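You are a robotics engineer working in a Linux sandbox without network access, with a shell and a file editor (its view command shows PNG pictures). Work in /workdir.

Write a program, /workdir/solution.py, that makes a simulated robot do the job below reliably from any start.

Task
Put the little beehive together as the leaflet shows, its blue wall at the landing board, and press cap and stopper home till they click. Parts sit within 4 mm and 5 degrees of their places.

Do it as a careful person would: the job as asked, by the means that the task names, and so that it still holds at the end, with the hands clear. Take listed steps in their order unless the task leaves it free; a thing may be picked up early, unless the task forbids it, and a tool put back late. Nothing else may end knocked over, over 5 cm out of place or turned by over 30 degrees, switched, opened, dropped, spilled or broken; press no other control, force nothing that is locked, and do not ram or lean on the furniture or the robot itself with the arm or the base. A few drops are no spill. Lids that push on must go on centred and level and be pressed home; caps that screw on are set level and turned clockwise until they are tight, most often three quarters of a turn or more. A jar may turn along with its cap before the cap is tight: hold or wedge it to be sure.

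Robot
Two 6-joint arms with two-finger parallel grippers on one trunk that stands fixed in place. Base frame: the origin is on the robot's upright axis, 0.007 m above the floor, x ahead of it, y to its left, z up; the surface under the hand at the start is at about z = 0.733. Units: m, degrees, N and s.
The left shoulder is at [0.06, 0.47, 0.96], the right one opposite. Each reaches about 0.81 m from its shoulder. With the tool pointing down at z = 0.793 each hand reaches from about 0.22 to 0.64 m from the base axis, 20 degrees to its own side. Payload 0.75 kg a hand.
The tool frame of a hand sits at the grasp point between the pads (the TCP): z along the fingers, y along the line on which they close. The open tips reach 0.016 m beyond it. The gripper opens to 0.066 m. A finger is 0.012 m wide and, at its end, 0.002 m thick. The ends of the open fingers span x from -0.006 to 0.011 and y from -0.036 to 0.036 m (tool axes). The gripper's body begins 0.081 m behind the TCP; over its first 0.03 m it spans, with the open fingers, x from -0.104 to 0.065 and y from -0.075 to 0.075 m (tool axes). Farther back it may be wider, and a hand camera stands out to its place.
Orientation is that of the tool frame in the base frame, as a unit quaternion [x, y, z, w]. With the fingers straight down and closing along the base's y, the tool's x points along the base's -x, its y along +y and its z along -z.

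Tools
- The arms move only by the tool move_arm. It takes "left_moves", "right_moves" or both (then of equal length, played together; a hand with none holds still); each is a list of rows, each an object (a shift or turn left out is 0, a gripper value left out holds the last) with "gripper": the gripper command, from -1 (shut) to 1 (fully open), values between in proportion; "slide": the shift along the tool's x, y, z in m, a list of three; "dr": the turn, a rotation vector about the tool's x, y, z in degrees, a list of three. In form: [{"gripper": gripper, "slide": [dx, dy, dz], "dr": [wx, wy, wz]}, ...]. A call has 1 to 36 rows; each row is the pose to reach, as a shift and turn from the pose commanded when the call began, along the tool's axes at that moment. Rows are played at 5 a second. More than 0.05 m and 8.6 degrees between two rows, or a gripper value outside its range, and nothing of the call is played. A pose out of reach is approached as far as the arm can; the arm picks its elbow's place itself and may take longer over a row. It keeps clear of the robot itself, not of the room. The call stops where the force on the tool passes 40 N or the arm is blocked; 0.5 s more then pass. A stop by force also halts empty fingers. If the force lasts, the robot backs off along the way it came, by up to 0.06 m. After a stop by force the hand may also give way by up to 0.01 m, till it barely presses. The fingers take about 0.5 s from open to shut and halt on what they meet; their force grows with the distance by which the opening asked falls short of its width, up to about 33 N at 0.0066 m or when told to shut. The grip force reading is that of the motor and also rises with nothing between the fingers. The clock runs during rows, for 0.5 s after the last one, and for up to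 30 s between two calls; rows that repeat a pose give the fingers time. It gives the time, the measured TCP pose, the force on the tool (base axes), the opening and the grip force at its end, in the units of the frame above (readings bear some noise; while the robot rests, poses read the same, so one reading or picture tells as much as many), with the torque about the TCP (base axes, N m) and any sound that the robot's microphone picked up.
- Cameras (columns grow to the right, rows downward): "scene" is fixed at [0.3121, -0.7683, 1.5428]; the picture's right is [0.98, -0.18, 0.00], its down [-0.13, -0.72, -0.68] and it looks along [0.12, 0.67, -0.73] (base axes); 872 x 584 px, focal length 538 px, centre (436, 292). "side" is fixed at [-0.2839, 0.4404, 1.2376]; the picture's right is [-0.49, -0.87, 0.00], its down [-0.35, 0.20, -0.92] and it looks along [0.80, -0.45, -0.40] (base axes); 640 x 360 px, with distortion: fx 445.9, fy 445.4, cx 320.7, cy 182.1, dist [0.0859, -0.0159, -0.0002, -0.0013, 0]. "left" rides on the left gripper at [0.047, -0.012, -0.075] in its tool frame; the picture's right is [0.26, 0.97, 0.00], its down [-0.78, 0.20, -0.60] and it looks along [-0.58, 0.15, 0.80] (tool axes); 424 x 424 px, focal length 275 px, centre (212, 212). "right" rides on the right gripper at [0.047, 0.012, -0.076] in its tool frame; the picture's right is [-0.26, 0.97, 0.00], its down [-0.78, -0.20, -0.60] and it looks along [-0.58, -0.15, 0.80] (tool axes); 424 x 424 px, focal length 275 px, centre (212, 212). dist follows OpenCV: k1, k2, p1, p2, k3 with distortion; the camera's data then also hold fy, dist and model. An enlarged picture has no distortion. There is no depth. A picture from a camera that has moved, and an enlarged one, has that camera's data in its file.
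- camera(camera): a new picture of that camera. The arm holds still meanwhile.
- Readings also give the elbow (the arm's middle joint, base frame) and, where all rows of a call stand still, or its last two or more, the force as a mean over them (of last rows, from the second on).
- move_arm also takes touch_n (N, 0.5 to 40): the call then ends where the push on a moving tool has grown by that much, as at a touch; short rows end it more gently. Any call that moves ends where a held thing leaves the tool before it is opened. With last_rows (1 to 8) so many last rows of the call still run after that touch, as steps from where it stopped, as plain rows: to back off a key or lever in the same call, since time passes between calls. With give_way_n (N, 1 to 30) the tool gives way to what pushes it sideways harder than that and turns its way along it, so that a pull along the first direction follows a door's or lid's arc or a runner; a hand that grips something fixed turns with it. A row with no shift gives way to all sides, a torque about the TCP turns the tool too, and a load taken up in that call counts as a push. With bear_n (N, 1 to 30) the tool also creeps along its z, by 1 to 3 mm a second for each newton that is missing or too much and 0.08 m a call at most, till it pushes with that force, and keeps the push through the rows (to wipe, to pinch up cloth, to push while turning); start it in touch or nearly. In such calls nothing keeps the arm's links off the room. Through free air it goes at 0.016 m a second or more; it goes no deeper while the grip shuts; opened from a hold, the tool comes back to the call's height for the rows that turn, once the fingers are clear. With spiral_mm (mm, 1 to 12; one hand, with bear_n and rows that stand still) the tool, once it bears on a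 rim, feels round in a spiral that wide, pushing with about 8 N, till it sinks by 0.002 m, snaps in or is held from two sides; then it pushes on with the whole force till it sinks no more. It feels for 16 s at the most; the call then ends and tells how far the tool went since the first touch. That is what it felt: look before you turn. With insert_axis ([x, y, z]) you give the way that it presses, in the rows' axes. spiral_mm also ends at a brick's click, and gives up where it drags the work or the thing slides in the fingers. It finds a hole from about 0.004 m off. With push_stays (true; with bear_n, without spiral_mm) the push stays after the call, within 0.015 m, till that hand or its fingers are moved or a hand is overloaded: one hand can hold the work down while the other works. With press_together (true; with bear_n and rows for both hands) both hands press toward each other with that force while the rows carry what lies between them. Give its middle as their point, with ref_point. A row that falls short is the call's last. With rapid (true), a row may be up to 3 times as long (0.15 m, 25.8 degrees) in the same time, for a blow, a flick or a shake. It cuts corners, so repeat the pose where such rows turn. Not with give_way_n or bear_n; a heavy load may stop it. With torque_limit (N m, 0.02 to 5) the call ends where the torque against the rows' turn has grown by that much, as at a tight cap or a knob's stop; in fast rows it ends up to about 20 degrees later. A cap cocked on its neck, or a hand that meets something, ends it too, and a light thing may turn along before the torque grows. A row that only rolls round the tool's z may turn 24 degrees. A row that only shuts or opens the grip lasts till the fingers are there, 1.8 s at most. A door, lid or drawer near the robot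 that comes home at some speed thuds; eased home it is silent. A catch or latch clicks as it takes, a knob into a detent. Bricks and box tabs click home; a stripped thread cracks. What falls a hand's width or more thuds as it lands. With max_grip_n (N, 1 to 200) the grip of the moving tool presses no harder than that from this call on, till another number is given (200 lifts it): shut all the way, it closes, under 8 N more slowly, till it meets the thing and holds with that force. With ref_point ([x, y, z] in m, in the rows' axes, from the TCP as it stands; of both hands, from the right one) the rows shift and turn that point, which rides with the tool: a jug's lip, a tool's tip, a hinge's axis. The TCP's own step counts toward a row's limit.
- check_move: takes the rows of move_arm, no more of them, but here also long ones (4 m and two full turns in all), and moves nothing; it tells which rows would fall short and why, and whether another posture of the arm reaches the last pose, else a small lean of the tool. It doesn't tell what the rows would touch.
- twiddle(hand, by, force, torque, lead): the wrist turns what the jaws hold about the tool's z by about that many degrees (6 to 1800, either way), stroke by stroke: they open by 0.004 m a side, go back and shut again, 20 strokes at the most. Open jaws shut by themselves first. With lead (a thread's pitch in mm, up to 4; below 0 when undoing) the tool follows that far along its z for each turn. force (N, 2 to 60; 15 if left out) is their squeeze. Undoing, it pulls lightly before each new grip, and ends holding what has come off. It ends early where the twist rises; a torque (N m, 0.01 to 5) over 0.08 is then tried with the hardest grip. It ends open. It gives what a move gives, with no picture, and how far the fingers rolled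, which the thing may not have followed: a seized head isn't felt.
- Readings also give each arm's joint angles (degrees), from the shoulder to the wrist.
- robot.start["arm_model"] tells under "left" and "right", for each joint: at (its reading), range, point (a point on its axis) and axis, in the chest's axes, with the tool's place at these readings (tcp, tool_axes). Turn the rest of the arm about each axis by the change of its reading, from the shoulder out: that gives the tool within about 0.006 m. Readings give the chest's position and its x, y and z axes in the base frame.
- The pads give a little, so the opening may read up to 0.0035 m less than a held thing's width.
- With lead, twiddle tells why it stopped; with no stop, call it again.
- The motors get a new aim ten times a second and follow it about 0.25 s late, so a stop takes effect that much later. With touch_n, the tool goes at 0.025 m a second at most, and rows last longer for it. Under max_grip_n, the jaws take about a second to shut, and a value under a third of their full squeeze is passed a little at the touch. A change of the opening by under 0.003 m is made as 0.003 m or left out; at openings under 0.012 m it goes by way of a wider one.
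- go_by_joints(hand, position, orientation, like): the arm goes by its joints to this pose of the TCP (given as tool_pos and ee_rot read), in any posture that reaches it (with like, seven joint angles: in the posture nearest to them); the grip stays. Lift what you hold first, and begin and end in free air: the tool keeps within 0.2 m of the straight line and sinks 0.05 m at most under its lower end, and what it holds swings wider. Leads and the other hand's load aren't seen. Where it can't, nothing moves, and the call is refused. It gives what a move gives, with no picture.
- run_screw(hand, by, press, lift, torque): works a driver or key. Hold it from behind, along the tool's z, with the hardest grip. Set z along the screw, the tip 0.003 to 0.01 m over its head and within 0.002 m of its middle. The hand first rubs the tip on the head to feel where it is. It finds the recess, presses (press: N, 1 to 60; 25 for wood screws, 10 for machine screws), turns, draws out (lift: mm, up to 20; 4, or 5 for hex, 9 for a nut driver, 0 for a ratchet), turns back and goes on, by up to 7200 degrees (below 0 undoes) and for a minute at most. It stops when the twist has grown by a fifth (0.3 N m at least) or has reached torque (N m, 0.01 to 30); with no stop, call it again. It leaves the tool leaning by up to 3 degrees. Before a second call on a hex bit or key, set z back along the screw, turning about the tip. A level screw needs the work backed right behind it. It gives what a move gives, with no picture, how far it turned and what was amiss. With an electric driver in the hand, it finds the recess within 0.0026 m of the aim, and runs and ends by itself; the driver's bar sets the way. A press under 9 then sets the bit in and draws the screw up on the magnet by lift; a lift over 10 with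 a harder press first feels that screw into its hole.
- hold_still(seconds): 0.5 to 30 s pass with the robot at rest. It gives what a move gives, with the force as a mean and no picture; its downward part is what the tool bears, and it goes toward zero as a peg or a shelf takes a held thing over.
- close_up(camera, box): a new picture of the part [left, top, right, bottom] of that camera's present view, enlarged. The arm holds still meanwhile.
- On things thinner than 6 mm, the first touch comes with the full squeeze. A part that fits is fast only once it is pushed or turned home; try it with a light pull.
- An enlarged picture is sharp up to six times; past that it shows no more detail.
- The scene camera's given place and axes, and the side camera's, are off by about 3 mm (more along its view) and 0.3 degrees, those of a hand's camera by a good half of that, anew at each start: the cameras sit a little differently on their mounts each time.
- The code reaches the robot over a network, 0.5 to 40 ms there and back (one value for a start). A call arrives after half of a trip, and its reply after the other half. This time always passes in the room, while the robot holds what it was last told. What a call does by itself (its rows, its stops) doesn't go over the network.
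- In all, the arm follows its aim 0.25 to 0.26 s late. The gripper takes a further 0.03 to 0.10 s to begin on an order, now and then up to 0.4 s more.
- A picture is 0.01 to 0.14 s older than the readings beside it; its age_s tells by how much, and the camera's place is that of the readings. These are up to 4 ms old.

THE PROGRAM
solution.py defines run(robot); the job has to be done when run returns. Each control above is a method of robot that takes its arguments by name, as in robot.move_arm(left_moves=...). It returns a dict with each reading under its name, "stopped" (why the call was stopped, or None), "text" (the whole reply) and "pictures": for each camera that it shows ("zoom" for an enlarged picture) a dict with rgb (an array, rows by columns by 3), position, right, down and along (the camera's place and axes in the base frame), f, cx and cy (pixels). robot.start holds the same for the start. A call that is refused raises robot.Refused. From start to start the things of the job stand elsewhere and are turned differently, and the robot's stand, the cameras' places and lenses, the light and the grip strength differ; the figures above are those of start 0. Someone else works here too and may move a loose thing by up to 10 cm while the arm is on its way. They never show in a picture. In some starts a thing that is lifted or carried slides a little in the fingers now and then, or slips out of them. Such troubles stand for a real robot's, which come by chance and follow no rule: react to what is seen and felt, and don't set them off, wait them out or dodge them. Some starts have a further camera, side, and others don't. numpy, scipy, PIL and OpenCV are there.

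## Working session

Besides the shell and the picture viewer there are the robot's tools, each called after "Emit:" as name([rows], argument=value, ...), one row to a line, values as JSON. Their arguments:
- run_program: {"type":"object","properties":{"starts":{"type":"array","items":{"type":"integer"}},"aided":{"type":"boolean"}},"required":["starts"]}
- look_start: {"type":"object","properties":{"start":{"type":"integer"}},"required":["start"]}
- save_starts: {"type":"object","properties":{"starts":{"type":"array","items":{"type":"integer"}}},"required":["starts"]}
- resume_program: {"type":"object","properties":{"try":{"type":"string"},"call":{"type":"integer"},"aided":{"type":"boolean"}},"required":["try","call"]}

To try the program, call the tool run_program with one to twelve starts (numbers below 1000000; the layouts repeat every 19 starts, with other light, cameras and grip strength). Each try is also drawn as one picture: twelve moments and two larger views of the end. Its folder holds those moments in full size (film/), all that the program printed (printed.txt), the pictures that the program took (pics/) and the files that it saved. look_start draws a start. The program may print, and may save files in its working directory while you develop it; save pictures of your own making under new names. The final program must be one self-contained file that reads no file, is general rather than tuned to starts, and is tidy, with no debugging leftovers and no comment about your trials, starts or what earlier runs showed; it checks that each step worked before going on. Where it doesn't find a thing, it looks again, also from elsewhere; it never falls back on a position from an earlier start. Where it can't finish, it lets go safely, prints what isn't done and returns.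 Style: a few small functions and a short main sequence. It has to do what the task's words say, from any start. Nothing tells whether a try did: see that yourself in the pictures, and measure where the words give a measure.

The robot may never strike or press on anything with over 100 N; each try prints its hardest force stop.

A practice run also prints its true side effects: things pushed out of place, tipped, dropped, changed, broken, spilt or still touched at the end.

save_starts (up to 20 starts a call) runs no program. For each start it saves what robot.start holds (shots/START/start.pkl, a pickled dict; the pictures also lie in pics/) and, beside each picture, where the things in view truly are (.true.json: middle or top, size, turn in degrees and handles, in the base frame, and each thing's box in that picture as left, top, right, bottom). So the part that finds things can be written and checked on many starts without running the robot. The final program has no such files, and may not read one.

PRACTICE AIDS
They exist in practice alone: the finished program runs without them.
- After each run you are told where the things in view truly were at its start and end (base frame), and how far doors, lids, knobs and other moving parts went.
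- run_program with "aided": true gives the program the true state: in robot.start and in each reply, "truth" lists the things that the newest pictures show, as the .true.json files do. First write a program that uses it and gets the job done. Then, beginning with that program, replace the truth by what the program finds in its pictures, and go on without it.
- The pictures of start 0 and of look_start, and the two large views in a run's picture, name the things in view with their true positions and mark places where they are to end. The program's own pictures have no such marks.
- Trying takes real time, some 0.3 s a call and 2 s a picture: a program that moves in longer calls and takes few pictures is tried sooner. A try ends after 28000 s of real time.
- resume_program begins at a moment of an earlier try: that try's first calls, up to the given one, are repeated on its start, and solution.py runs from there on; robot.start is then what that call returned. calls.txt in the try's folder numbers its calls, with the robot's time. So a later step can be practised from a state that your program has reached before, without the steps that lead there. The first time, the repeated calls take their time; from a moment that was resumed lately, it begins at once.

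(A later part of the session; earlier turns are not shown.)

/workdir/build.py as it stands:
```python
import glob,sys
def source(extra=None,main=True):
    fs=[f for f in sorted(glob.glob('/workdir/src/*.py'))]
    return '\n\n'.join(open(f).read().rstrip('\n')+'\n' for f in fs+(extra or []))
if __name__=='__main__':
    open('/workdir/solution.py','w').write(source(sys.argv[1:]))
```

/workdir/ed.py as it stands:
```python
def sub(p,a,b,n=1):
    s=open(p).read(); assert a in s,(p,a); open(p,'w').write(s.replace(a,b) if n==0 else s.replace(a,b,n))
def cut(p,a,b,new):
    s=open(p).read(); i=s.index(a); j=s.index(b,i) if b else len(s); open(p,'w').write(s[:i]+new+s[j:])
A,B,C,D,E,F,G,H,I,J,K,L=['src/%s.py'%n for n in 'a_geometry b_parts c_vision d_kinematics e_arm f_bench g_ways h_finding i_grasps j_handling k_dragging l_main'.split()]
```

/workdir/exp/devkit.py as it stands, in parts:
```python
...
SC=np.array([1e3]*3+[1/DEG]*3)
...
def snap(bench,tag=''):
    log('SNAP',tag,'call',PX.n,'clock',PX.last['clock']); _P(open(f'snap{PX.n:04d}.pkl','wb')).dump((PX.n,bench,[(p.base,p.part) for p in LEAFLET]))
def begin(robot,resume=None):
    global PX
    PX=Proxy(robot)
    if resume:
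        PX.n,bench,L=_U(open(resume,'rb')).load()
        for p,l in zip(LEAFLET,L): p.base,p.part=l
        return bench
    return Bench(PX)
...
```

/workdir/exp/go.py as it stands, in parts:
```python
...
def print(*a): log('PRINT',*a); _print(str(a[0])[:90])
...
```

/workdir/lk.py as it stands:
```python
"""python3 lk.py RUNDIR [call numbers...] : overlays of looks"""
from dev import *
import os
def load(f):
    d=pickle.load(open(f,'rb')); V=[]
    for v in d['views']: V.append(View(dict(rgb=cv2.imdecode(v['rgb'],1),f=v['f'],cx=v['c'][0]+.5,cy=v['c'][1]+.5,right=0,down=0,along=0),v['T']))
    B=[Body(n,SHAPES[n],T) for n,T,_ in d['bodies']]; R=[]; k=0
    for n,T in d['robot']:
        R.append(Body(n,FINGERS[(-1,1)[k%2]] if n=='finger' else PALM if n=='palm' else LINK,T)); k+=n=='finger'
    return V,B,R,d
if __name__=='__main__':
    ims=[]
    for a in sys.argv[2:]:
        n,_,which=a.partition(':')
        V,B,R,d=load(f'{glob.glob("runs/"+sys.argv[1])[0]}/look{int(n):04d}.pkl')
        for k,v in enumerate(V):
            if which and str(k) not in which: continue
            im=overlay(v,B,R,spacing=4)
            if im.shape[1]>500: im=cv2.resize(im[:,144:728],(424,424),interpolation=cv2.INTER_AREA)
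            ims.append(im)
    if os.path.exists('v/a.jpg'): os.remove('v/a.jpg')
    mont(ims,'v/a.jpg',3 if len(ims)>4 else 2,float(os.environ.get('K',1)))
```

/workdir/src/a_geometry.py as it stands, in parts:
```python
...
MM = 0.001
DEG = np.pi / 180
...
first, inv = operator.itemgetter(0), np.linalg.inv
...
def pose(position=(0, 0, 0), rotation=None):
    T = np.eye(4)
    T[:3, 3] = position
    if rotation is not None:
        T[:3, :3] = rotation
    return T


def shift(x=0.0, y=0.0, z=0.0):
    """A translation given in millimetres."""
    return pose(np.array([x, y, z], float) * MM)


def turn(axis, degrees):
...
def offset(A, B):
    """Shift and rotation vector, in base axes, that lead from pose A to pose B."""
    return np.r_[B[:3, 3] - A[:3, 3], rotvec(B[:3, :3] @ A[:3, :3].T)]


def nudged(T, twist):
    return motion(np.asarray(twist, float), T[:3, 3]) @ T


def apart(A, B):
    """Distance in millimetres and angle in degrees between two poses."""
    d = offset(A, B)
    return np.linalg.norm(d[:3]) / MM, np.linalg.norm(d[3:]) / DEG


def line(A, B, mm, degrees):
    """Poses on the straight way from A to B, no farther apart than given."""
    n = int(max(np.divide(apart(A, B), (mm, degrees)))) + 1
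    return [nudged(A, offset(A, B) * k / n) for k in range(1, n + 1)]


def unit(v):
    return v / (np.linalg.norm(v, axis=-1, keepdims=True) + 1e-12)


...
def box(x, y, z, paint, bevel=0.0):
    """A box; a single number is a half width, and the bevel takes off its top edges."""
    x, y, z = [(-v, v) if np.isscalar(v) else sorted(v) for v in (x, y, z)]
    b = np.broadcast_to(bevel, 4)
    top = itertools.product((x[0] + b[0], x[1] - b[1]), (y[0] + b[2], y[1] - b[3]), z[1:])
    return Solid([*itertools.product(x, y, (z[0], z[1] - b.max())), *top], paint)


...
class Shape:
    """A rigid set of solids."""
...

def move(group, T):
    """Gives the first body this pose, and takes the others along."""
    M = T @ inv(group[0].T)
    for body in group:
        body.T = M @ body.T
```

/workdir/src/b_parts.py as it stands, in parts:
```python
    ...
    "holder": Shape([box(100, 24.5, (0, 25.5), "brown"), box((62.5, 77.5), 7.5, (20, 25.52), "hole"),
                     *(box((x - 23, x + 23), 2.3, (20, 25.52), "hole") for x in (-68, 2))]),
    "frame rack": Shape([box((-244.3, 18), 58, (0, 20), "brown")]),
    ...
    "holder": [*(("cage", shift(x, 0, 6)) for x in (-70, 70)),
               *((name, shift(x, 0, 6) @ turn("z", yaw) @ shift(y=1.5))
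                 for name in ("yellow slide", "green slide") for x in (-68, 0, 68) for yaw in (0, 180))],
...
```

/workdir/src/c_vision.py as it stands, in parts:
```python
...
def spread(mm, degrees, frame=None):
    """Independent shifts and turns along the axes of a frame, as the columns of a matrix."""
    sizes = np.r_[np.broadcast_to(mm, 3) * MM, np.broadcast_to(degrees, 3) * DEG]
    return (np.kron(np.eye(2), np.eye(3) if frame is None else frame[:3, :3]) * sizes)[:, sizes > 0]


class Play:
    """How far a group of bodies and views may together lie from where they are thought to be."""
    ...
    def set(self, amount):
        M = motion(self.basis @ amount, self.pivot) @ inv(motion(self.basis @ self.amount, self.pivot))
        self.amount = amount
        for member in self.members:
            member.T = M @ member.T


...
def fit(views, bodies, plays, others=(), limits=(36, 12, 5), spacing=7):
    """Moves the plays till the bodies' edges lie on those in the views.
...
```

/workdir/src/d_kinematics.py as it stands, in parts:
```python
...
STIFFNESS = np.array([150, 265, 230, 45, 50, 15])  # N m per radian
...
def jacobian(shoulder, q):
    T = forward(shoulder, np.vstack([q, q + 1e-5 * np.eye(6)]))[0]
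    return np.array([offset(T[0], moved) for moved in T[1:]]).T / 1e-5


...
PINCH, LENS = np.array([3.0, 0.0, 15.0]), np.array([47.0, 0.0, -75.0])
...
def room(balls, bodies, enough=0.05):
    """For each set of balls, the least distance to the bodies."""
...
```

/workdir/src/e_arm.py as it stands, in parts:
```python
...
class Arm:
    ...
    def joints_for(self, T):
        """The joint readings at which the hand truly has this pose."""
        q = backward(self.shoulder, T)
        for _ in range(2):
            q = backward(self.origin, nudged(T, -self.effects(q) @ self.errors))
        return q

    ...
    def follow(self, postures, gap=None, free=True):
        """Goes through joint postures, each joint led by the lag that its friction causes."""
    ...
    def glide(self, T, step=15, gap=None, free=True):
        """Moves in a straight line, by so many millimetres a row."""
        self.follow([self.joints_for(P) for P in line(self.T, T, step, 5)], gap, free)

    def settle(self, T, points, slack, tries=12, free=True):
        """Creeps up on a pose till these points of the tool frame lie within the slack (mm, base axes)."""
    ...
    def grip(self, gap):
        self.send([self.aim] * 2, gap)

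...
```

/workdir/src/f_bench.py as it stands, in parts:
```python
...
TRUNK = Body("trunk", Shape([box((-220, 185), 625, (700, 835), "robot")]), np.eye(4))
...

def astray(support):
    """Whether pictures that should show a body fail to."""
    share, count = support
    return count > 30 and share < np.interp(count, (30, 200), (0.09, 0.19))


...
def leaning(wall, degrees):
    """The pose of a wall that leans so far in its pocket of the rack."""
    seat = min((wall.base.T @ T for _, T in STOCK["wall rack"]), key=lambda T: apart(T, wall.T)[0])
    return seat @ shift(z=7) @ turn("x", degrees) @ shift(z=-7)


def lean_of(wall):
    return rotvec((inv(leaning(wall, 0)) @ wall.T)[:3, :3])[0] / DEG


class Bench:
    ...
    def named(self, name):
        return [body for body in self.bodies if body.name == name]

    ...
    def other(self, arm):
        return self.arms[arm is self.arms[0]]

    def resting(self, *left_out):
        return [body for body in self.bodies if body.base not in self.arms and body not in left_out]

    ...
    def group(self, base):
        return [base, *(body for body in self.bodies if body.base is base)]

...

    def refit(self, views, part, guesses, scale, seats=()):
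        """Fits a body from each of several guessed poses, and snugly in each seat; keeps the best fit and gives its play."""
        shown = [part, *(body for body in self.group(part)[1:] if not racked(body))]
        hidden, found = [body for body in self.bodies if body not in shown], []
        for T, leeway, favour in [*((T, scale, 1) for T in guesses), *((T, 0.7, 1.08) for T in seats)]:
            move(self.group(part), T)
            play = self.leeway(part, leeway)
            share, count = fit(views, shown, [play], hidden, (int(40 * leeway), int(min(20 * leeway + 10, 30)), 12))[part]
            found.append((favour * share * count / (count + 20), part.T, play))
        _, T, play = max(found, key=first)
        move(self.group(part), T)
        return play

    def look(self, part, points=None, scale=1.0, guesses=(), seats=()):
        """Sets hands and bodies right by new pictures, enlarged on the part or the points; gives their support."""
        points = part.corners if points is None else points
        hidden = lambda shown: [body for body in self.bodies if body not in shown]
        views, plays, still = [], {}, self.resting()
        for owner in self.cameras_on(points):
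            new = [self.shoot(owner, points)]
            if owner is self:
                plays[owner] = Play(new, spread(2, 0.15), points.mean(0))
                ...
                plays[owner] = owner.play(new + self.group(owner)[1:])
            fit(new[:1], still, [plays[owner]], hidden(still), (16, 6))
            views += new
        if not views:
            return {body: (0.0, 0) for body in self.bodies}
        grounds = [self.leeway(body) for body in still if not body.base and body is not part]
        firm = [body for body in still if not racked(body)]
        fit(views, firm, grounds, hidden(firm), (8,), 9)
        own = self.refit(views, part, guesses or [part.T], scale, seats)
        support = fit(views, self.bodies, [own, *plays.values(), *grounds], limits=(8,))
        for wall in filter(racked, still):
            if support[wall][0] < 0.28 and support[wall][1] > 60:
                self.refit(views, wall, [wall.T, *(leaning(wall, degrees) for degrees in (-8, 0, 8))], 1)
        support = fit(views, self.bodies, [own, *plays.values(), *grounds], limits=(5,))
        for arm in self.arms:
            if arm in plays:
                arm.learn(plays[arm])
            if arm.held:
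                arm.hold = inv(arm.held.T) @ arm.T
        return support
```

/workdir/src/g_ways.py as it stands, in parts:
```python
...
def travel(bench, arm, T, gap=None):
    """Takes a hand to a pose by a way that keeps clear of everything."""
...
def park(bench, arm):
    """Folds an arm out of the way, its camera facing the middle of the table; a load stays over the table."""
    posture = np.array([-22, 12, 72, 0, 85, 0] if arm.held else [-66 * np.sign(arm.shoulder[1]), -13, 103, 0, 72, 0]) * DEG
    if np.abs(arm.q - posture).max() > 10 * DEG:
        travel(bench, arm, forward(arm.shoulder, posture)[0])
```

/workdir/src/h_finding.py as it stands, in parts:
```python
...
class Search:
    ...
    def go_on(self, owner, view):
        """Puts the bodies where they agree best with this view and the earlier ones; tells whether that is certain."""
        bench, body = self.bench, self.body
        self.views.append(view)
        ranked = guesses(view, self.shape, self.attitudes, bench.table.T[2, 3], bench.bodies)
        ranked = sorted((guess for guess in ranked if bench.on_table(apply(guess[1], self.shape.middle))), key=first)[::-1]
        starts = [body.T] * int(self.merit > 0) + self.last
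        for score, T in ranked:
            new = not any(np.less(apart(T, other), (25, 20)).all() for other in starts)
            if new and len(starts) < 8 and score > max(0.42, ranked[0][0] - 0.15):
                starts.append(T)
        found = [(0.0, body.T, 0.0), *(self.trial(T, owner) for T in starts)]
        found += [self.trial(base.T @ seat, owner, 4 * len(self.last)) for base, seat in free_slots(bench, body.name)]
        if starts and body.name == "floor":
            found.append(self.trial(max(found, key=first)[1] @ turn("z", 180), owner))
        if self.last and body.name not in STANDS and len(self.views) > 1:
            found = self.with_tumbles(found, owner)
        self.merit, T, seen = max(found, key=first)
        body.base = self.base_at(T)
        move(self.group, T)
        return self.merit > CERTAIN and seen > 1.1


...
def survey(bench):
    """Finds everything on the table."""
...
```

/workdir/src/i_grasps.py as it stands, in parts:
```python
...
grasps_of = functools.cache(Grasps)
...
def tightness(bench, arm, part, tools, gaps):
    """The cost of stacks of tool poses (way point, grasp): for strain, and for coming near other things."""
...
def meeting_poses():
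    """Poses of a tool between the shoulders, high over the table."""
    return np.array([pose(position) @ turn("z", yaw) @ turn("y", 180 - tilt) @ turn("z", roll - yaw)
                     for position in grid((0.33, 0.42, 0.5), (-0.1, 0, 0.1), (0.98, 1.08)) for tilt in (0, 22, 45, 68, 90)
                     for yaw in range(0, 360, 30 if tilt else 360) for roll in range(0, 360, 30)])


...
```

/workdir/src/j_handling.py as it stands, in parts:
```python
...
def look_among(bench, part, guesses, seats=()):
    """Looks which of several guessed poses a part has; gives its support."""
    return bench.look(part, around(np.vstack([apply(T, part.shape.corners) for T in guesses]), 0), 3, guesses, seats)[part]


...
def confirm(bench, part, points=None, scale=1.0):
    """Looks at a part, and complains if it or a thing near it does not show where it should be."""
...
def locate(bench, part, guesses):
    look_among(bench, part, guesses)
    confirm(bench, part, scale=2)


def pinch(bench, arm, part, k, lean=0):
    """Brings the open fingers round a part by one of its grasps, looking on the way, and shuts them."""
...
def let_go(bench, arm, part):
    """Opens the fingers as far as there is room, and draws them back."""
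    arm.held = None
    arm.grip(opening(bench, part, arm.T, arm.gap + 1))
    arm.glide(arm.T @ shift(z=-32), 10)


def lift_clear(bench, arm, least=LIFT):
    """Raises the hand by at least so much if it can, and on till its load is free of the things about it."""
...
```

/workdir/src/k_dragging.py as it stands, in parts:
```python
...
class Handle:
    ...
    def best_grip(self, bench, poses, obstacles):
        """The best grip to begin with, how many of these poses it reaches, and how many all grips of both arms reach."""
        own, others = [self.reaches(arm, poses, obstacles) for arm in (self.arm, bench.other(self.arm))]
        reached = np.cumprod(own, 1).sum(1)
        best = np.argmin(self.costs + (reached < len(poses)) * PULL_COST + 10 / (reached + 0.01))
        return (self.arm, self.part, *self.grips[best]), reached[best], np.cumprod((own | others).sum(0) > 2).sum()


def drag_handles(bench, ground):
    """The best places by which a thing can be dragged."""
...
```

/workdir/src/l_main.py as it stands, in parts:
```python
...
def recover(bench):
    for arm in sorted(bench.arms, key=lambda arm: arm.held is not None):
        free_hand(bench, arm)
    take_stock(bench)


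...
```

View /workdir/v/a.jpg

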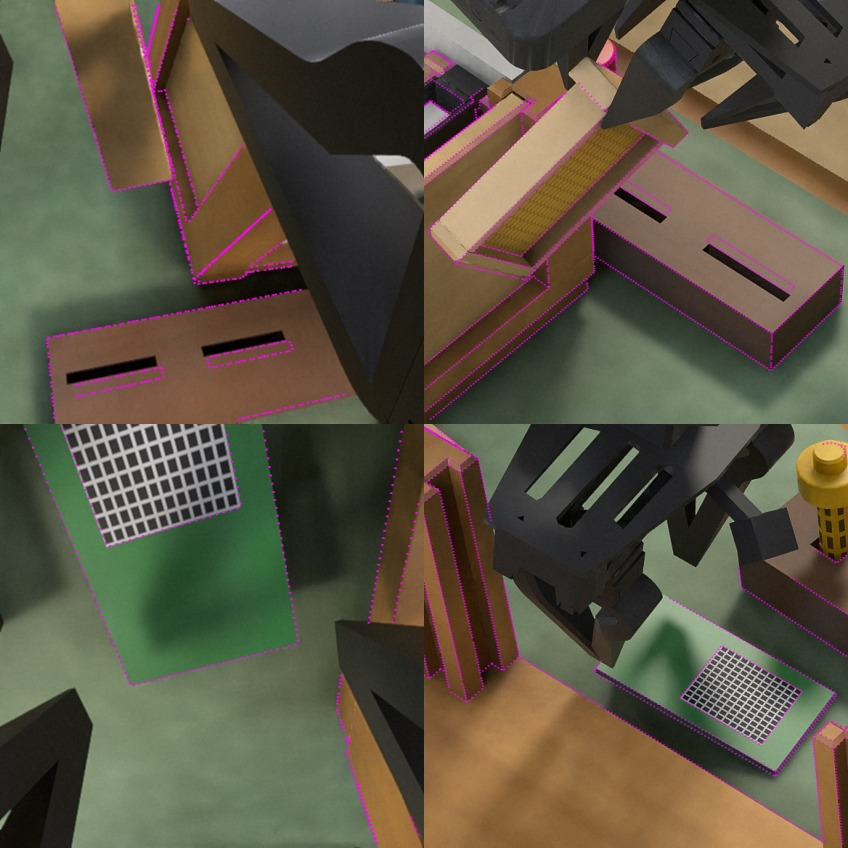

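```bash
cd /workdir && cat > exp/press.py <<'EOF'
def run(robot):
    bench=begin(robot); survey(bench)
    for name,forces in (('roof',(8,15,24)),('crown board',(3,8)),('green slide',(3,))):
      part=bench.named(name)[0]
      for N in forces:
       try:
        arm=min(bench.arms,key=lambda a:np.linalg.norm(a.shoulder-part.middle)); park(bench,bench.other(arm))
        d=unit((arm.shoulder-part.middle)*[1,1,0]); spot=part.middle+d*{'roof':.06,'crown board':.04}.get(name,0)
        col=np.r_[spot,0]+np.outer(np.arange(60,-60,-0.25)*MM,(0,0,1,0)); top=col[np.argmax(room(col[:,None],[part])<=0),:3]
        step=pose(d*.03)
        tools=np.array([pose(top,T[:3,:3])@shift(*-PINCH) for T in meeting_poses()[:300]])
        c=tightness(bench,arm,part,np.array([tools,step@tools,shift(z=30)@tools]),np.zeros(len(tools)))+5*(1+tools[:,2,2]); T=tools[c.argmin()]
        travel(bench,arm,shift(z=25)@T); arm.grip(0); confirm(bench,part,scale=2); arm.settle(shift(z=8)@T,[PINCH*MM],1.5,4); arm.glide(T,3,free=False)
        J=jacobian(arm.shoulder,arm.q); load=-N*(J[:3]+np.cross(J[3:].T,arm.T[:3,:3]@PINCH*MM).T)[2]/STIFFNESS
        P=part.T; arm.follow([arm.joints_for(T)+load*k/3 for k in (1,2,3)],free=False); F0=arm.force; A=arm.T
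        arm.follow([arm.joints_for(X)+load for X in line(T,step@T,4,5)],free=False); F1=arm.force; went=offset(A,arm.T)*SC
        arm.glide(shift(z=30)@arm.T,5); look_among(bench,part,line(P,step@P,10,5)+[P])
        print(name,N,'tilt %.0f'%(np.arccos(-T[2,2])/DEG),F0,F1,'hand',went[:3],'part',(offset(P,part.T)*SC)[[0,1,5]])
       except Trouble as e: print(e); recover(bench)
EOF
python3 build.py exp/devkit.py exp/press.py
```

```text
(no output)
```

```bash
cd /workdir && export OMP_NUM_THREADS=1 OPENBLAS_NUM_THREADS=1 && cat > /tmp/t.py <<'EOF'
from lk import *
for f in ('036_start131/look1072','036_start131/look1065'):
  V,B,R,d=load(f'runs/{f}.pkl'); h=[b for b in B if b.name=='holder'][0]
  for y in (-7,-6,-5,0,5,6,7):
    o=[]
    for xs in ((-68,2),(-70,0),(-69,1)):
      h.shape=Shape([box(100, 24.5, (0, 25.5), "brown"), box((62.5, 77.5), 7.5, (20, 25.52), "hole"),*(box((x - 23, x + 23), (y-2.3,y+2.3), (20, 25.52), "hole") for x in xs)])
      p=Play([h],spread(.3,.1)); o.append('%.2f/%d'%fit(V,[h],[p],[b for b in B if b is not h]+R,(5,))[h]); p.set(np.zeros(6))
    print(y,o)
EOF
PYTHONPATH=$PYTHONPATH:/workdir python3 /tmp/t.py
```

```text
-7 ['0.17/340', '0.17/341', '0.17/340']
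-6 ['0.17/340', '0.17/341', '0.17/340']
-5 ['0.17/339', '0.17/341', '0.17/340']
0 ['0.18/363', '0.18/366', '0.18/365']
5 ['0.24/339', '0.24/342', '0.24/341']
6 ['0.20/338', '0.21/341', '0.21/340']
7 ['0.18/338', '0.18/340', '0.18/340']
-7 ['0.19/372', '0.19/373', '0.19/372']
-6 ['0.19/371', '0.19/373', '0.19/371']
-5 ['0.19/369', '0.19/372', '0.19/371']
0 ['0.20/368', '0.20/371', '0.20/370']
5 ['0.21/391', '0.22/394', '0.21/393']
6 ['0.24/391', '0.24/394', '0.24/393']
7 ['0.21/391', '0.22/393', '0.21/393']
```

Emit:
run_program(starts=[134,130], aided=true)

```text
start 134: the program ran to its end; ended at 183 s after 222 calls; force stops 1, the hardest at 40 N; side effects: none; picture: runs/037_start134/film.png
truly, at the start (base frame, m): hive floor middle [0.597, 0.237, 0.817], turned -86.0 degrees; blue front wall middle [0.569, 0.512, 0.808], turned -70.0 degrees; white back wall middle [0.616, 0.529, 0.808], turned -70.0 degrees; end wall middle [0.526, 0.496, 0.808], turned -70.0 degrees; end wall middle [0.487, 0.482, 0.808], turned -70.0 degrees; yellow entrance slide middle [0.383, -0.024, 0.753], turned 63.0 degrees; green vent slide middle [0.479, 0.088, 0.753], turned -163.0 degrees; comb frame middle [0.299, 0.531, 0.798], turned -70.0 degrees; comb frame middle [0.314, 0.49, 0.798], turned -70.0 degrees; comb frame middle [0.329, 0.449, 0.798], turned -70.0 degrees; comb frame middle [0.345, 0.407, 0.798], turned -70.0 degrees; black feeder middle [0.361, 0.363, 0.798], turned -70.0 degrees; sugar slab middle [0.377, 0.32, 0.794], turned -70.0 degrees; crown board middle [0.471, -0.195, 0.761], turned -97.0 degrees; queen cage middle [0.457, 0.179, 0.785], turned 165.0 degrees; hive roof middle [0.646, -0.07, 0.784], turned -77.0 degrees
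truly, at the end (base frame, m): hive floor middle [0.597, 0.237, 0.817], turned -86.0 degrees; blue front wall middle [0.569, 0.512, 0.808], turned -70.0 degrees; white back wall middle [0.616, 0.529, 0.808], turned -70.0 degrees; end wall middle [0.526, 0.496, 0.808], turned -70.0 degrees; end wall middle [0.487, 0.482, 0.808], turned -70.0 degrees; yellow entrance slide middle [0.383, -0.024, 0.753], turned 63.0 degrees; green vent slide middle [0.456, 0.108, 0.753], turned -163.0 degrees; comb frame middle [0.299, 0.531, 0.798], turned -70.0 degrees; comb frame middle [0.314, 0.49, 0.798], turned -70.0 degrees; comb frame middle [0.329, 0.449, 0.798], turned -70.0 degrees; comb frame middle [0.345, 0.407, 0.798], turned -70.0 degrees; black feeder middle [0.361, 0.363, 0.798], turned -70.0 degrees; sugar slab middle [0.377, 0.32, 0.794], turned -70.0 degrees; crown board middle [0.437, -0.214, 0.761], turned -82.0 degrees; queen cage middle [0.457, 0.179, 0.785], turned 165.0 degrees; hive roof middle [0.591, -0.11, 0.784], turned -81.0 degrees
roof 8 tilt 22 [ 1.6  0.5 15.7] [10.5  7.3  9.7] hand [-24.3 -15.2   0. ] part [-20.2 -14.3  -1.3]
roof 15 tilt 22 [ 4.4  1.6 20.3] [11.   7.8 13.3] hand [-26.5 -17.8  -0. ] part [-15.8 -10.6  -0.3]
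roof 24 tilt 22 [ 7.5  4.7 26.2] [14.4  9.5 21.3] hand [-27.  -16.3  -0.1] part [-21.3 -15.2  -1.7]
stopped in row 1 (right hand): the force on the tool passed its limit at 40 N (the readings are from after the stop); the commanded pose is now the measured one
crown board 8 tilt 0 [-11.2  -7.7  35.7] [6.9 5.4 8.4] hand [-21.1 -14.   -2.8] part [-17.8 -10.2   3.3]
green slide 3 tilt 0 [-9.4  9.5 14. ] [12.4 -9.1  7.5] hand [-20.   18.   -0.1] part [-22.4  20.1  -0. ]

start 130: the program ran to its end; ended at 141 s after 178 calls; force stops 0; side effects: none; picture: runs/037_start130/film.png
truly, at the start (base frame, m): hive floor middle [0.646, -0.142, 0.817], turned -78.0 degrees; blue front wall middle [0.641, 0.169, 0.808], turned -86.0 degrees; white back wall middle [0.691, 0.173, 0.808], turned -86.0 degrees; end wall middle [0.596, 0.166, 0.808], turned -86.0 degrees; end wall middle [0.554, 0.163, 0.808], turned -86.0 degrees; yellow entrance slide middle [0.482, -0.059, 0.752], turned 112.0 degrees; green vent slide middle [0.495, -0.192, 0.752], turned 39.0 degrees; comb frame middle [0.455, 0.308, 0.798], turned -99.0 degrees; comb frame middle [0.448, 0.265, 0.798], turned -99.0 degrees; comb frame middle [0.441, 0.221, 0.798], turned -99.0 degrees; comb frame middle [0.433, 0.178, 0.798], turned -99.0 degrees; black feeder middle [0.426, 0.132, 0.798], turned -99.0 degrees; sugar slab middle [0.418, 0.086, 0.793], turned -99.0 degrees; crown board middle [0.39, -0.422, 0.761], turned -82.0 degrees; queen cage middle [0.484, 0.02, 0.784], turned -8.0 degrees; hive roof middle [0.596, -0.453, 0.783], turned -82.0 degrees
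truly, at the end (base frame, m): hive floor middle [0.646, -0.142, 0.817], turned -78.0 degrees; blue front wall middle [0.641, 0.169, 0.808], turned -86.0 degrees; white back wall middle [0.691, 0.173, 0.808], turned -86.0 degrees; end wall middle [0.596, 0.166, 0.808], turned -86.0 degrees; end wall middle [0.554, 0.163, 0.808], turned -86.0 degrees; yellow entrance slide middle [0.482, -0.059, 0.752], turned 112.0 degrees; green vent slide middle [0.494, -0.192, 0.752], turned 39.0 degrees; comb frame middle [0.455, 0.308, 0.798], turned -99.0 degrees; comb frame middle [0.448, 0.265, 0.798], turned -99.0 degrees; comb frame middle [0.441, 0.221, 0.798], turned -99.0 degrees; comb frame middle [0.433, 0.178, 0.798], turned -99.0 degrees; black feeder middle [0.426, 0.132, 0.798], turned -99.0 degrees; sugar slab middle [0.418, 0.086, 0.793], turned -99.0 degrees; crown board middle [0.362, -0.421, 0.761], turned -76.0 degrees; queen cage middle [0.484, 0.02, 0.784], turned -8.0 degrees; hive roof middle [0.576, -0.452, 0.783], turned -80.0 degrees
roof 8 tilt 0 [ 1.4 -0.5 18. ] [11.7  0.8  9.2] hand [-26.6  -1.1   0.3] part [-2.8 -0.1  0. ]
roof 15 tilt 0 [ 0.1 -0.5 22.8] [11.9  0.2  8.9] hand [-28.7  -0.8   0.1] part [-4.2 -0.2 -0. ]
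roof 24 tilt 0 [ 1.2  0.3 35.6] [12.8  0.  16.3] hand [-28.3  -0.4   0.7] part [-12.9   0.7   1.3]
crown board 3 tilt 0 [-1.1  0.8 12.6] [ 6.3  0.7 -1. ] hand [-26.6  -4.4  -0.1] part [-8.4  1.5  3.8]
crown board 8 tilt 0 [ 0.3  0.7 19.3] [7.7 1.7 2.9] hand [-25.7  -4.2   0.6] part [-20.8  -1.5   2.5]
green slide 3 tilt 0 [-7.5 -5.  16. ] [ 6.2  5.1 -1. ] hand [-25.  -17.7  -4.7] part [-0.8 -0.6  0.5]
```

```bash
cd /workdir && export OMP_NUM_THREADS=1 OPENBLAS_NUM_THREADS=1 && cat > /tmp/e.py <<'EOF'
from ed import *
sub(B,"box((x - 23, x + 23), 2.3, (20, 25.52)","box((x - 23, x + 23), (3.2, 7.8), (20, 25.52)")
sub(B,"""shift(x, 0, 6) @ turn("z", yaw) @ shift(y=1.5))""","""shift(x, 0, 6) @ turn("z", yaw) @ shift(y=7))""")
cut(F,"    def refit(self, views","    def look(self",'''    def refit(self, views, shown, guesses, scale, seats=()):
        """Fits some bodies as one, from each guessed pose of the first and snugly in each seat; gives the best fit's merit and play."""
        part, hidden, found = shown[0], [body for body in self.bodies if body not in shown], []
        for T, leeway, favour in [*((T, scale, 1) for T in guesses), *((T, 0.7, 1.08) for T in seats)]:
            move(self.group(part), T)
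            play = self.leeway(part, leeway)
            share, count = pooled(fit(views, shown, [play], hidden, (int(40 * leeway), int(min(20 * leeway + 10, 30)), 12)).values())
            found.append((favour * share * count / (count + 20), part.T, play))
        merit, T, play = max(found, key=first)
        move(self.group(part), T)
        return merit, play

    def refit_lean(self, views, wall, *guesses):
        self.refit(views, [wall], [*guesses, *(leaning(wall, degrees) for degrees in (-8, 0, 8))], 1)

    def refit_rack(self, views, group, guesses, scale, _):
        """Fits the wall rack by its base first, and again as a whole; in between, each wall finds its own lean."""
        before, found = [body.T for body in group], []
        for shown in (group[:1], group):
            self.refit(views, shown, guesses, scale)
            for wall in group[1:]:
                self.refit_lean(views, wall)
                wall.T = leaning(wall, lean_of(wall))
            found.append((*self.refit(views, group, [group[0].T], scale), [body.T for body in group]))
            arrange(group, before)
        merit, play, poses = max(found, key=first)
        arrange(group, poses)
        return merit, play

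''')
sub(F,"        own = self.refit(views, part, guesses or [part.T], scale, seats)\n",
'''        refit = self.refit_rack if part.name == "wall rack" and scale > 2 else self.refit
        own = refit(views, self.group(part), guesses or [part.T], scale, seats)[1]
''')
sub(F,"self.refit(views, wall, [wall.T, *(leaning(wall, degrees) for degrees in (-8, 0, 8))], 1)","self.refit_lean(views, wall, *[wall.T] * (wall is part))")
sub(F,"""                arm.hold = inv(arm.held.T) @ arm.T
        return support
""","""                arm.hold = inv(arm.held.T) @ arm.T
        return {body: pooled(map(support.get, self.group(body))) for body in support}
""")
sub(F,'''def astray(support):''','''def pooled(supports):
    shares, counts = np.transpose(list(supports))
    return shares @ counts / max(counts.sum(), 1), counts.sum()


def astray(support):''')
cut(A,"def move(group, T):",None,'''def arrange(bodies, poses):
    for body, T in zip(bodies, poses):
        body.T = T


def move(group, T):
    """Gives the first body this pose, and takes the others along."""
    arrange(group, T @ inv(group[0].T) @ [body.T for body in group])
''')
sub(H,"""        starts = [body.T] * int(self.merit > 0) + self.last
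        for score, T in ranked:
            new = not any(np.less(apart(T, other), (25, 20)).all() for other in starts)
            if new and len(starts) < 8 and score > max(0.42, ranked[0][0] - 0.15):
                starts.append(T)
""","""        starts = []
        for score, T in ranked:
            new = not any(np.less(apart(T, other), (25, 20)).all() for other in starts)
            if new and len(starts) < 7 and score > max(0.42, ranked[0][0] - 0.15):
                starts.append(T)
        starts = [body.T] * int(self.merit > 0) + self.last + starts
""")
EOF
PYTHONPATH=$PYTHONPATH:/workdir python3 /tmp/e.py && cat > rl2.py <<'EOF'
"""replay a recorded look offline: bench,part=relook(run,n,prev)"""
from lk import *
import lk
class FB(Bench):
    def __init__(s,V,B,R): s.V,s.bodies,s.R,s.arms=V,B,R,[]
    def cameras_on(s,p): s.k=-1; return [s]*len(s.V)
    def shoot(s,o,p=None): s.k+=1; v=s.V[s.k]; v.limbs=s.R; return v
def relook(run,n):
    V,B,R,d=lk.load(f'runs/{run}/look{n:04d}.pkl'); after=[b.T for b in B]
    for b,(_,_,P) in zip(B,d['bodies']): b.T=P
    g=lambda k:[b for b in B if b.name==k][0]
    for b in B:
        if b.name.endswith('wall') and np.linalg.norm(b.middle-g('wall rack').middle)<.12: b.base=g('wall rack')
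        if b.name in('frame','slab','feeder') and np.linalg.norm(b.middle-g('frame rack').middle)<.14: b.base=g('frame rack')
    return FB(V,B,R),B[d['part']],after[d['part']]
if __name__=='__main__':
  rng=np.random.default_rng(0)
  for run,n in (('036_start129',300),('036_start129',291),('036_start132',349),('036_start132',340),('035_start125',322),('034_start119',269)):
    o=[]
    for k in range(5):
        b,p,T=relook(run,n); t=time.time()
        G=T if k==0 else nudged(T,spread((7,7,0),(0,0,5))@rng.normal(size=3))
        s=b.look(p,None,3,[G@shift(y=y) for y in (0,-15,15,-30,30)])[p]
        o.append('%.2f %s'%(s[0],(offset(T,p.T)[[0,1,5]]*[1e3,1e3,57.3]).round()))
    print(run,n,'%.1fs'%(time.time()-t),*o)
EOF
grep -n "limbs\|def __init__" src/c_vision.py; python3 rl2.py
```

```text
10:    """A picture, with the pose of its camera and the robot's limbs as they were at the time."""
12:    def __init__(self, picture, T=None, limbs=()):
19:        self.riders = [(limb.shape, inv(self.T) @ limb.T) for limb in limbs]
22:    def limbs(self):
55:    for index, body in enumerate([*bodies, *view.limbs]):
138:    def __init__(self, members, basis, pivot=None):Traceback (most recent call last):
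  File "/workdir/rl2.py", line 23, in <module>
    s=b.look(p,None,3,[G@shift(y=y) for y in (0,-15,15,-30,30)])[p]
      ~~~~~~^^^^^^^^^^^^^^^^^^^^^^^^^^^^^^^^^^^^^^^^^^^^^^^^^^^^
  File "/workdir/src/f_bench.py", line 208, in look
    new = [self.shoot(owner, points)]
           ~~~~~~~~~~^^^^^^^^^^^^^^^
  File "/workdir/rl2.py", line 7, in shoot
    def shoot(s,o,p=None): s.k+=1; v=s.V[s.k]; v.limbs=s.R; return v
                                               ^^^^^^^
AttributeError: property 'limbs' of 'View' object has no setter
```

```bash
cd /workdir && export OMP_NUM_THREADS=1 OPENBLAS_NUM_THREADS=1 && sed -i 's/v.limbs=s.R; return v/v.riders=[(l.shape,inv(v.T)@l.T) for l in s.R]; return v/' rl2.py && python3 rl2.py
```

```text
036_start129 300 6.5s 0.17 [ 0. -3.  0.] 0.17 [ 1. -3.  1.] 0.17 [-1. -3.  1.] 0.14 [11. -2.  0.] 0.16 [-9. -6.  1.]
036_start129 291 5.2s 0.47 [ 1.  1. -0.] 0.25 [-18.  -2.  -0.] 0.47 [ 1.  2. -0.] 0.46 [ 1.  1. -0.] 0.47 [ 1.  2. -0.]
036_start132 349 3.8s 0.18 [-7. -8. -6.] 0.18 [-6. -8. -7.] 0.18 [-7. -8. -6.] 0.19 [-6. -7. -7.] 0.15 [-6.  3. -3.]
036_start132 340 4.5s 0.23 [2. 2. 1.] 0.24 [2. 2. 1.] 0.21 [ 6. -7.  2.] 0.24 [2. 2. 1.] 0.25 [-8. 11.  5.]
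035_start125 322 3.8s 0.29 [-1. -0. -1.] 0.26 [ 1. -1. -1.] 0.26 [ 2. -1. -1.] 0.31 [ 1. -1. -1.] 0.26 [-1.  1. -1.]
034_start119 269 5.1s 0.26 [-2.  0.  2.] 0.32 [-4. -0.  2.] 0.26 [-2.  0.  2.] 0.31 [-3.  2.  2.] 0.30 [-2.  1.  2.]
```

```bash
cd /workdir && export OMP_NUM_THREADS=1 OPENBLAS_NUM_THREADS=1 && sed -i 's/b.look(p,None,3,\[G@shift(y=y) for y in (0,-15,15,-30,30)\])/b.look(p,None,float(sys.argv[1]),eval(sys.argv[2]))/' rl2.py && (python3 rl2.py 7 '[G@shift(y=y) for y in (0,-20,20)]' > /tmp/a.txt & python3 rl2.py 6 '[G@shift(y=y-88)@turn("z",a)@shift(y=88) for y in (0,-20,20) for a in (0,-7,7)]' > /tmp/b.txt; wait; cat /tmp/a.txt /tmp/b.txt)
```

```text
036_start129 300 7.1s 0.20 [25.  0.  1.] 0.20 [22. -1.  1.] 0.21 [22. -1.  2.] 0.20 [26.  1.  1.] 0.16 [-11.  -5.   1.]
036_start129 291 5.4s 0.47 [ 1.  2. -0.] 0.47 [ 1.  2. -0.] 0.47 [ 1.  2. -0.] 0.47 [ 1.  2. -0.] 0.47 [ 1.  2. -0.]
036_start132 349 3.7s 0.21 [-6. -7. -7.] 0.21 [-6. -7. -7.] 0.19 [-6. -8. -7.] 0.21 [-6. -8. -7.] 0.21 [-6. -7. -7.]
036_start132 340 4.3s 0.24 [2. 2. 1.] 0.29 [1. 2. 1.] 0.29 [1. 2. 1.] 0.25 [2. 2. 1.] 0.24 [2. 2. 1.]
035_start125 322 3.8s 0.27 [ 0. -1. -1.] 0.31 [-0. -1. -1.] 0.29 [-1. -0. -1.] 0.26 [ 2. -1. -1.] 0.31 [-0. -1. -1.]
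034_start119 269 5.3s 0.27 [-2. -1.  2.] 0.26 [-2. -1.  2.] 0.26 [-2. -1.  2.] 0.27 [-2. -1.  2.] 0.23 [-15.   9.   2.]
036_start129 300 11.0s 0.20 [25.  1.  1.] 0.16 [ 3. -5.  1.] 0.20 [24. -2.  1.] 0.20 [26.  1.  1.] 0.17 [-7. -6.  1.]
036_start129 291 9.1s 0.47 [ 1.  2. -0.] 0.47 [ 1.  2. -0.] 0.47 [ 1.  2. -0.] 0.46 [ 1.  2. -0.] 0.47 [ 1.  2. -0.]
036_start132 349 6.1s 0.21 [-6. -8. -7.] 0.21 [-6. -8. -7.] 0.20 [-6. -8. -7.] 0.19 [-6. -7. -7.] 0.18 [-6. -8. -6.]
036_start132 340 6.4s 0.24 [2. 2. 1.] 0.24 [2. 2. 1.] 0.29 [1. 2. 1.] 0.30 [0. 2. 1.] 0.29 [1. 2. 1.]
035_start125 322 5.1s 0.30 [-0. -1. -1.] 0.34 [ 0. -1. -1.] 0.30 [ 0. -1. -1.] 0.31 [-0. -1. -1.] 0.29 [-1. -0. -1.]
034_start119 269 7.0s 0.26 [-2. -0.  2.] 0.29 [-4.  2.  2.] 0.30 [-3.  2.  2.] 0.26 [-2. -0.  2.] 0.23 [-15.   9.   2.]
```

```bash
cd /workdir && cat > /tmp/e.py <<'EOF'
from ed import *
sub(F,"            self.refit(views, shown, guesses, scale)\n","            self.refit(views, shown, guesses, 2.3 * scale)\n")
sub(F,"[group[0].T], scale), [body.T","[group[0].T], 2.3 * scale), [body.T")
EOF
PYTHONPATH=$PYTHONPATH:/workdir python3 /tmp/e.py; cat > exp/yaw.py <<'EOF'
WEDGING=(25,32,39)
def run(robot):
    bench=begin(robot); survey(bench); snap(bench,'S')
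    rack=bench.named('wall rack')[0]
    for rnd,(dx,dy,dyaw) in enumerate(((20,0,0),(-20,0,0))):
      try:
        poses=np.array([rack.T@shift(dx*k,dy*k) for k in range(1,5)])
        hs=drag_handles(bench,rack); res=[h.best_grip(bench,poses,[TRUNK,*bench.resting(*bench.group(rack))]) for h in hs]
        j=max(range(len(hs)),key=lambda j:(res[j][1],-abs(hs[j].point[0]-.001*dx)))
        arm,part,k,lean=res[j][0]; g=grasps_of(part.name); slant=lean_of(part)+lean
        park(bench,bench.other(arm)); pinch(bench,arm,part,k,lean); T0=arm.T; R0=rack.T
        print(arm.side,part.name,hs[j].point*1e3,'slant %.0f'%slant,'z',(inv(R0)@T0)[:3,2],'reach',res[j][1],'gap',arm.gap)
        for P in poses[:res[j][1]]:
            A=arm.T; arm.glide(P@inv(R0)@T0,6,free=False); F=arm.force; gp=arm.gap; arm.follow([arm.q],free=False)
            G=pose(arm.T[:3,3]-A[:3,3])@rack.T; G[2,3]=R0[2,3]
            s=look_among(bench,rack,[G@shift(y=y) for y in (0,-20,20)])
            print(' '.join(map(str,['hand',(R0[:3,:3].T@offset(T0,arm.T)[:3])[:2]*1e3,'rack',(inv(R0)@rack.T)[:2,3]*1e3,'yaw %.1f'%(offset(R0,rack.T)[5]/DEG),'gap %.1f'%gp,F,'%.2f'%s[0]])))
        let_go(bench,arm,part); locate(bench,rack,[rack.T]); lift_clear(bench,arm,48)
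      except Trouble as e: print(e); recover(bench)
EOF
python3 build.py exp/devkit.py exp/yaw.py
```

```text
(no output)
```

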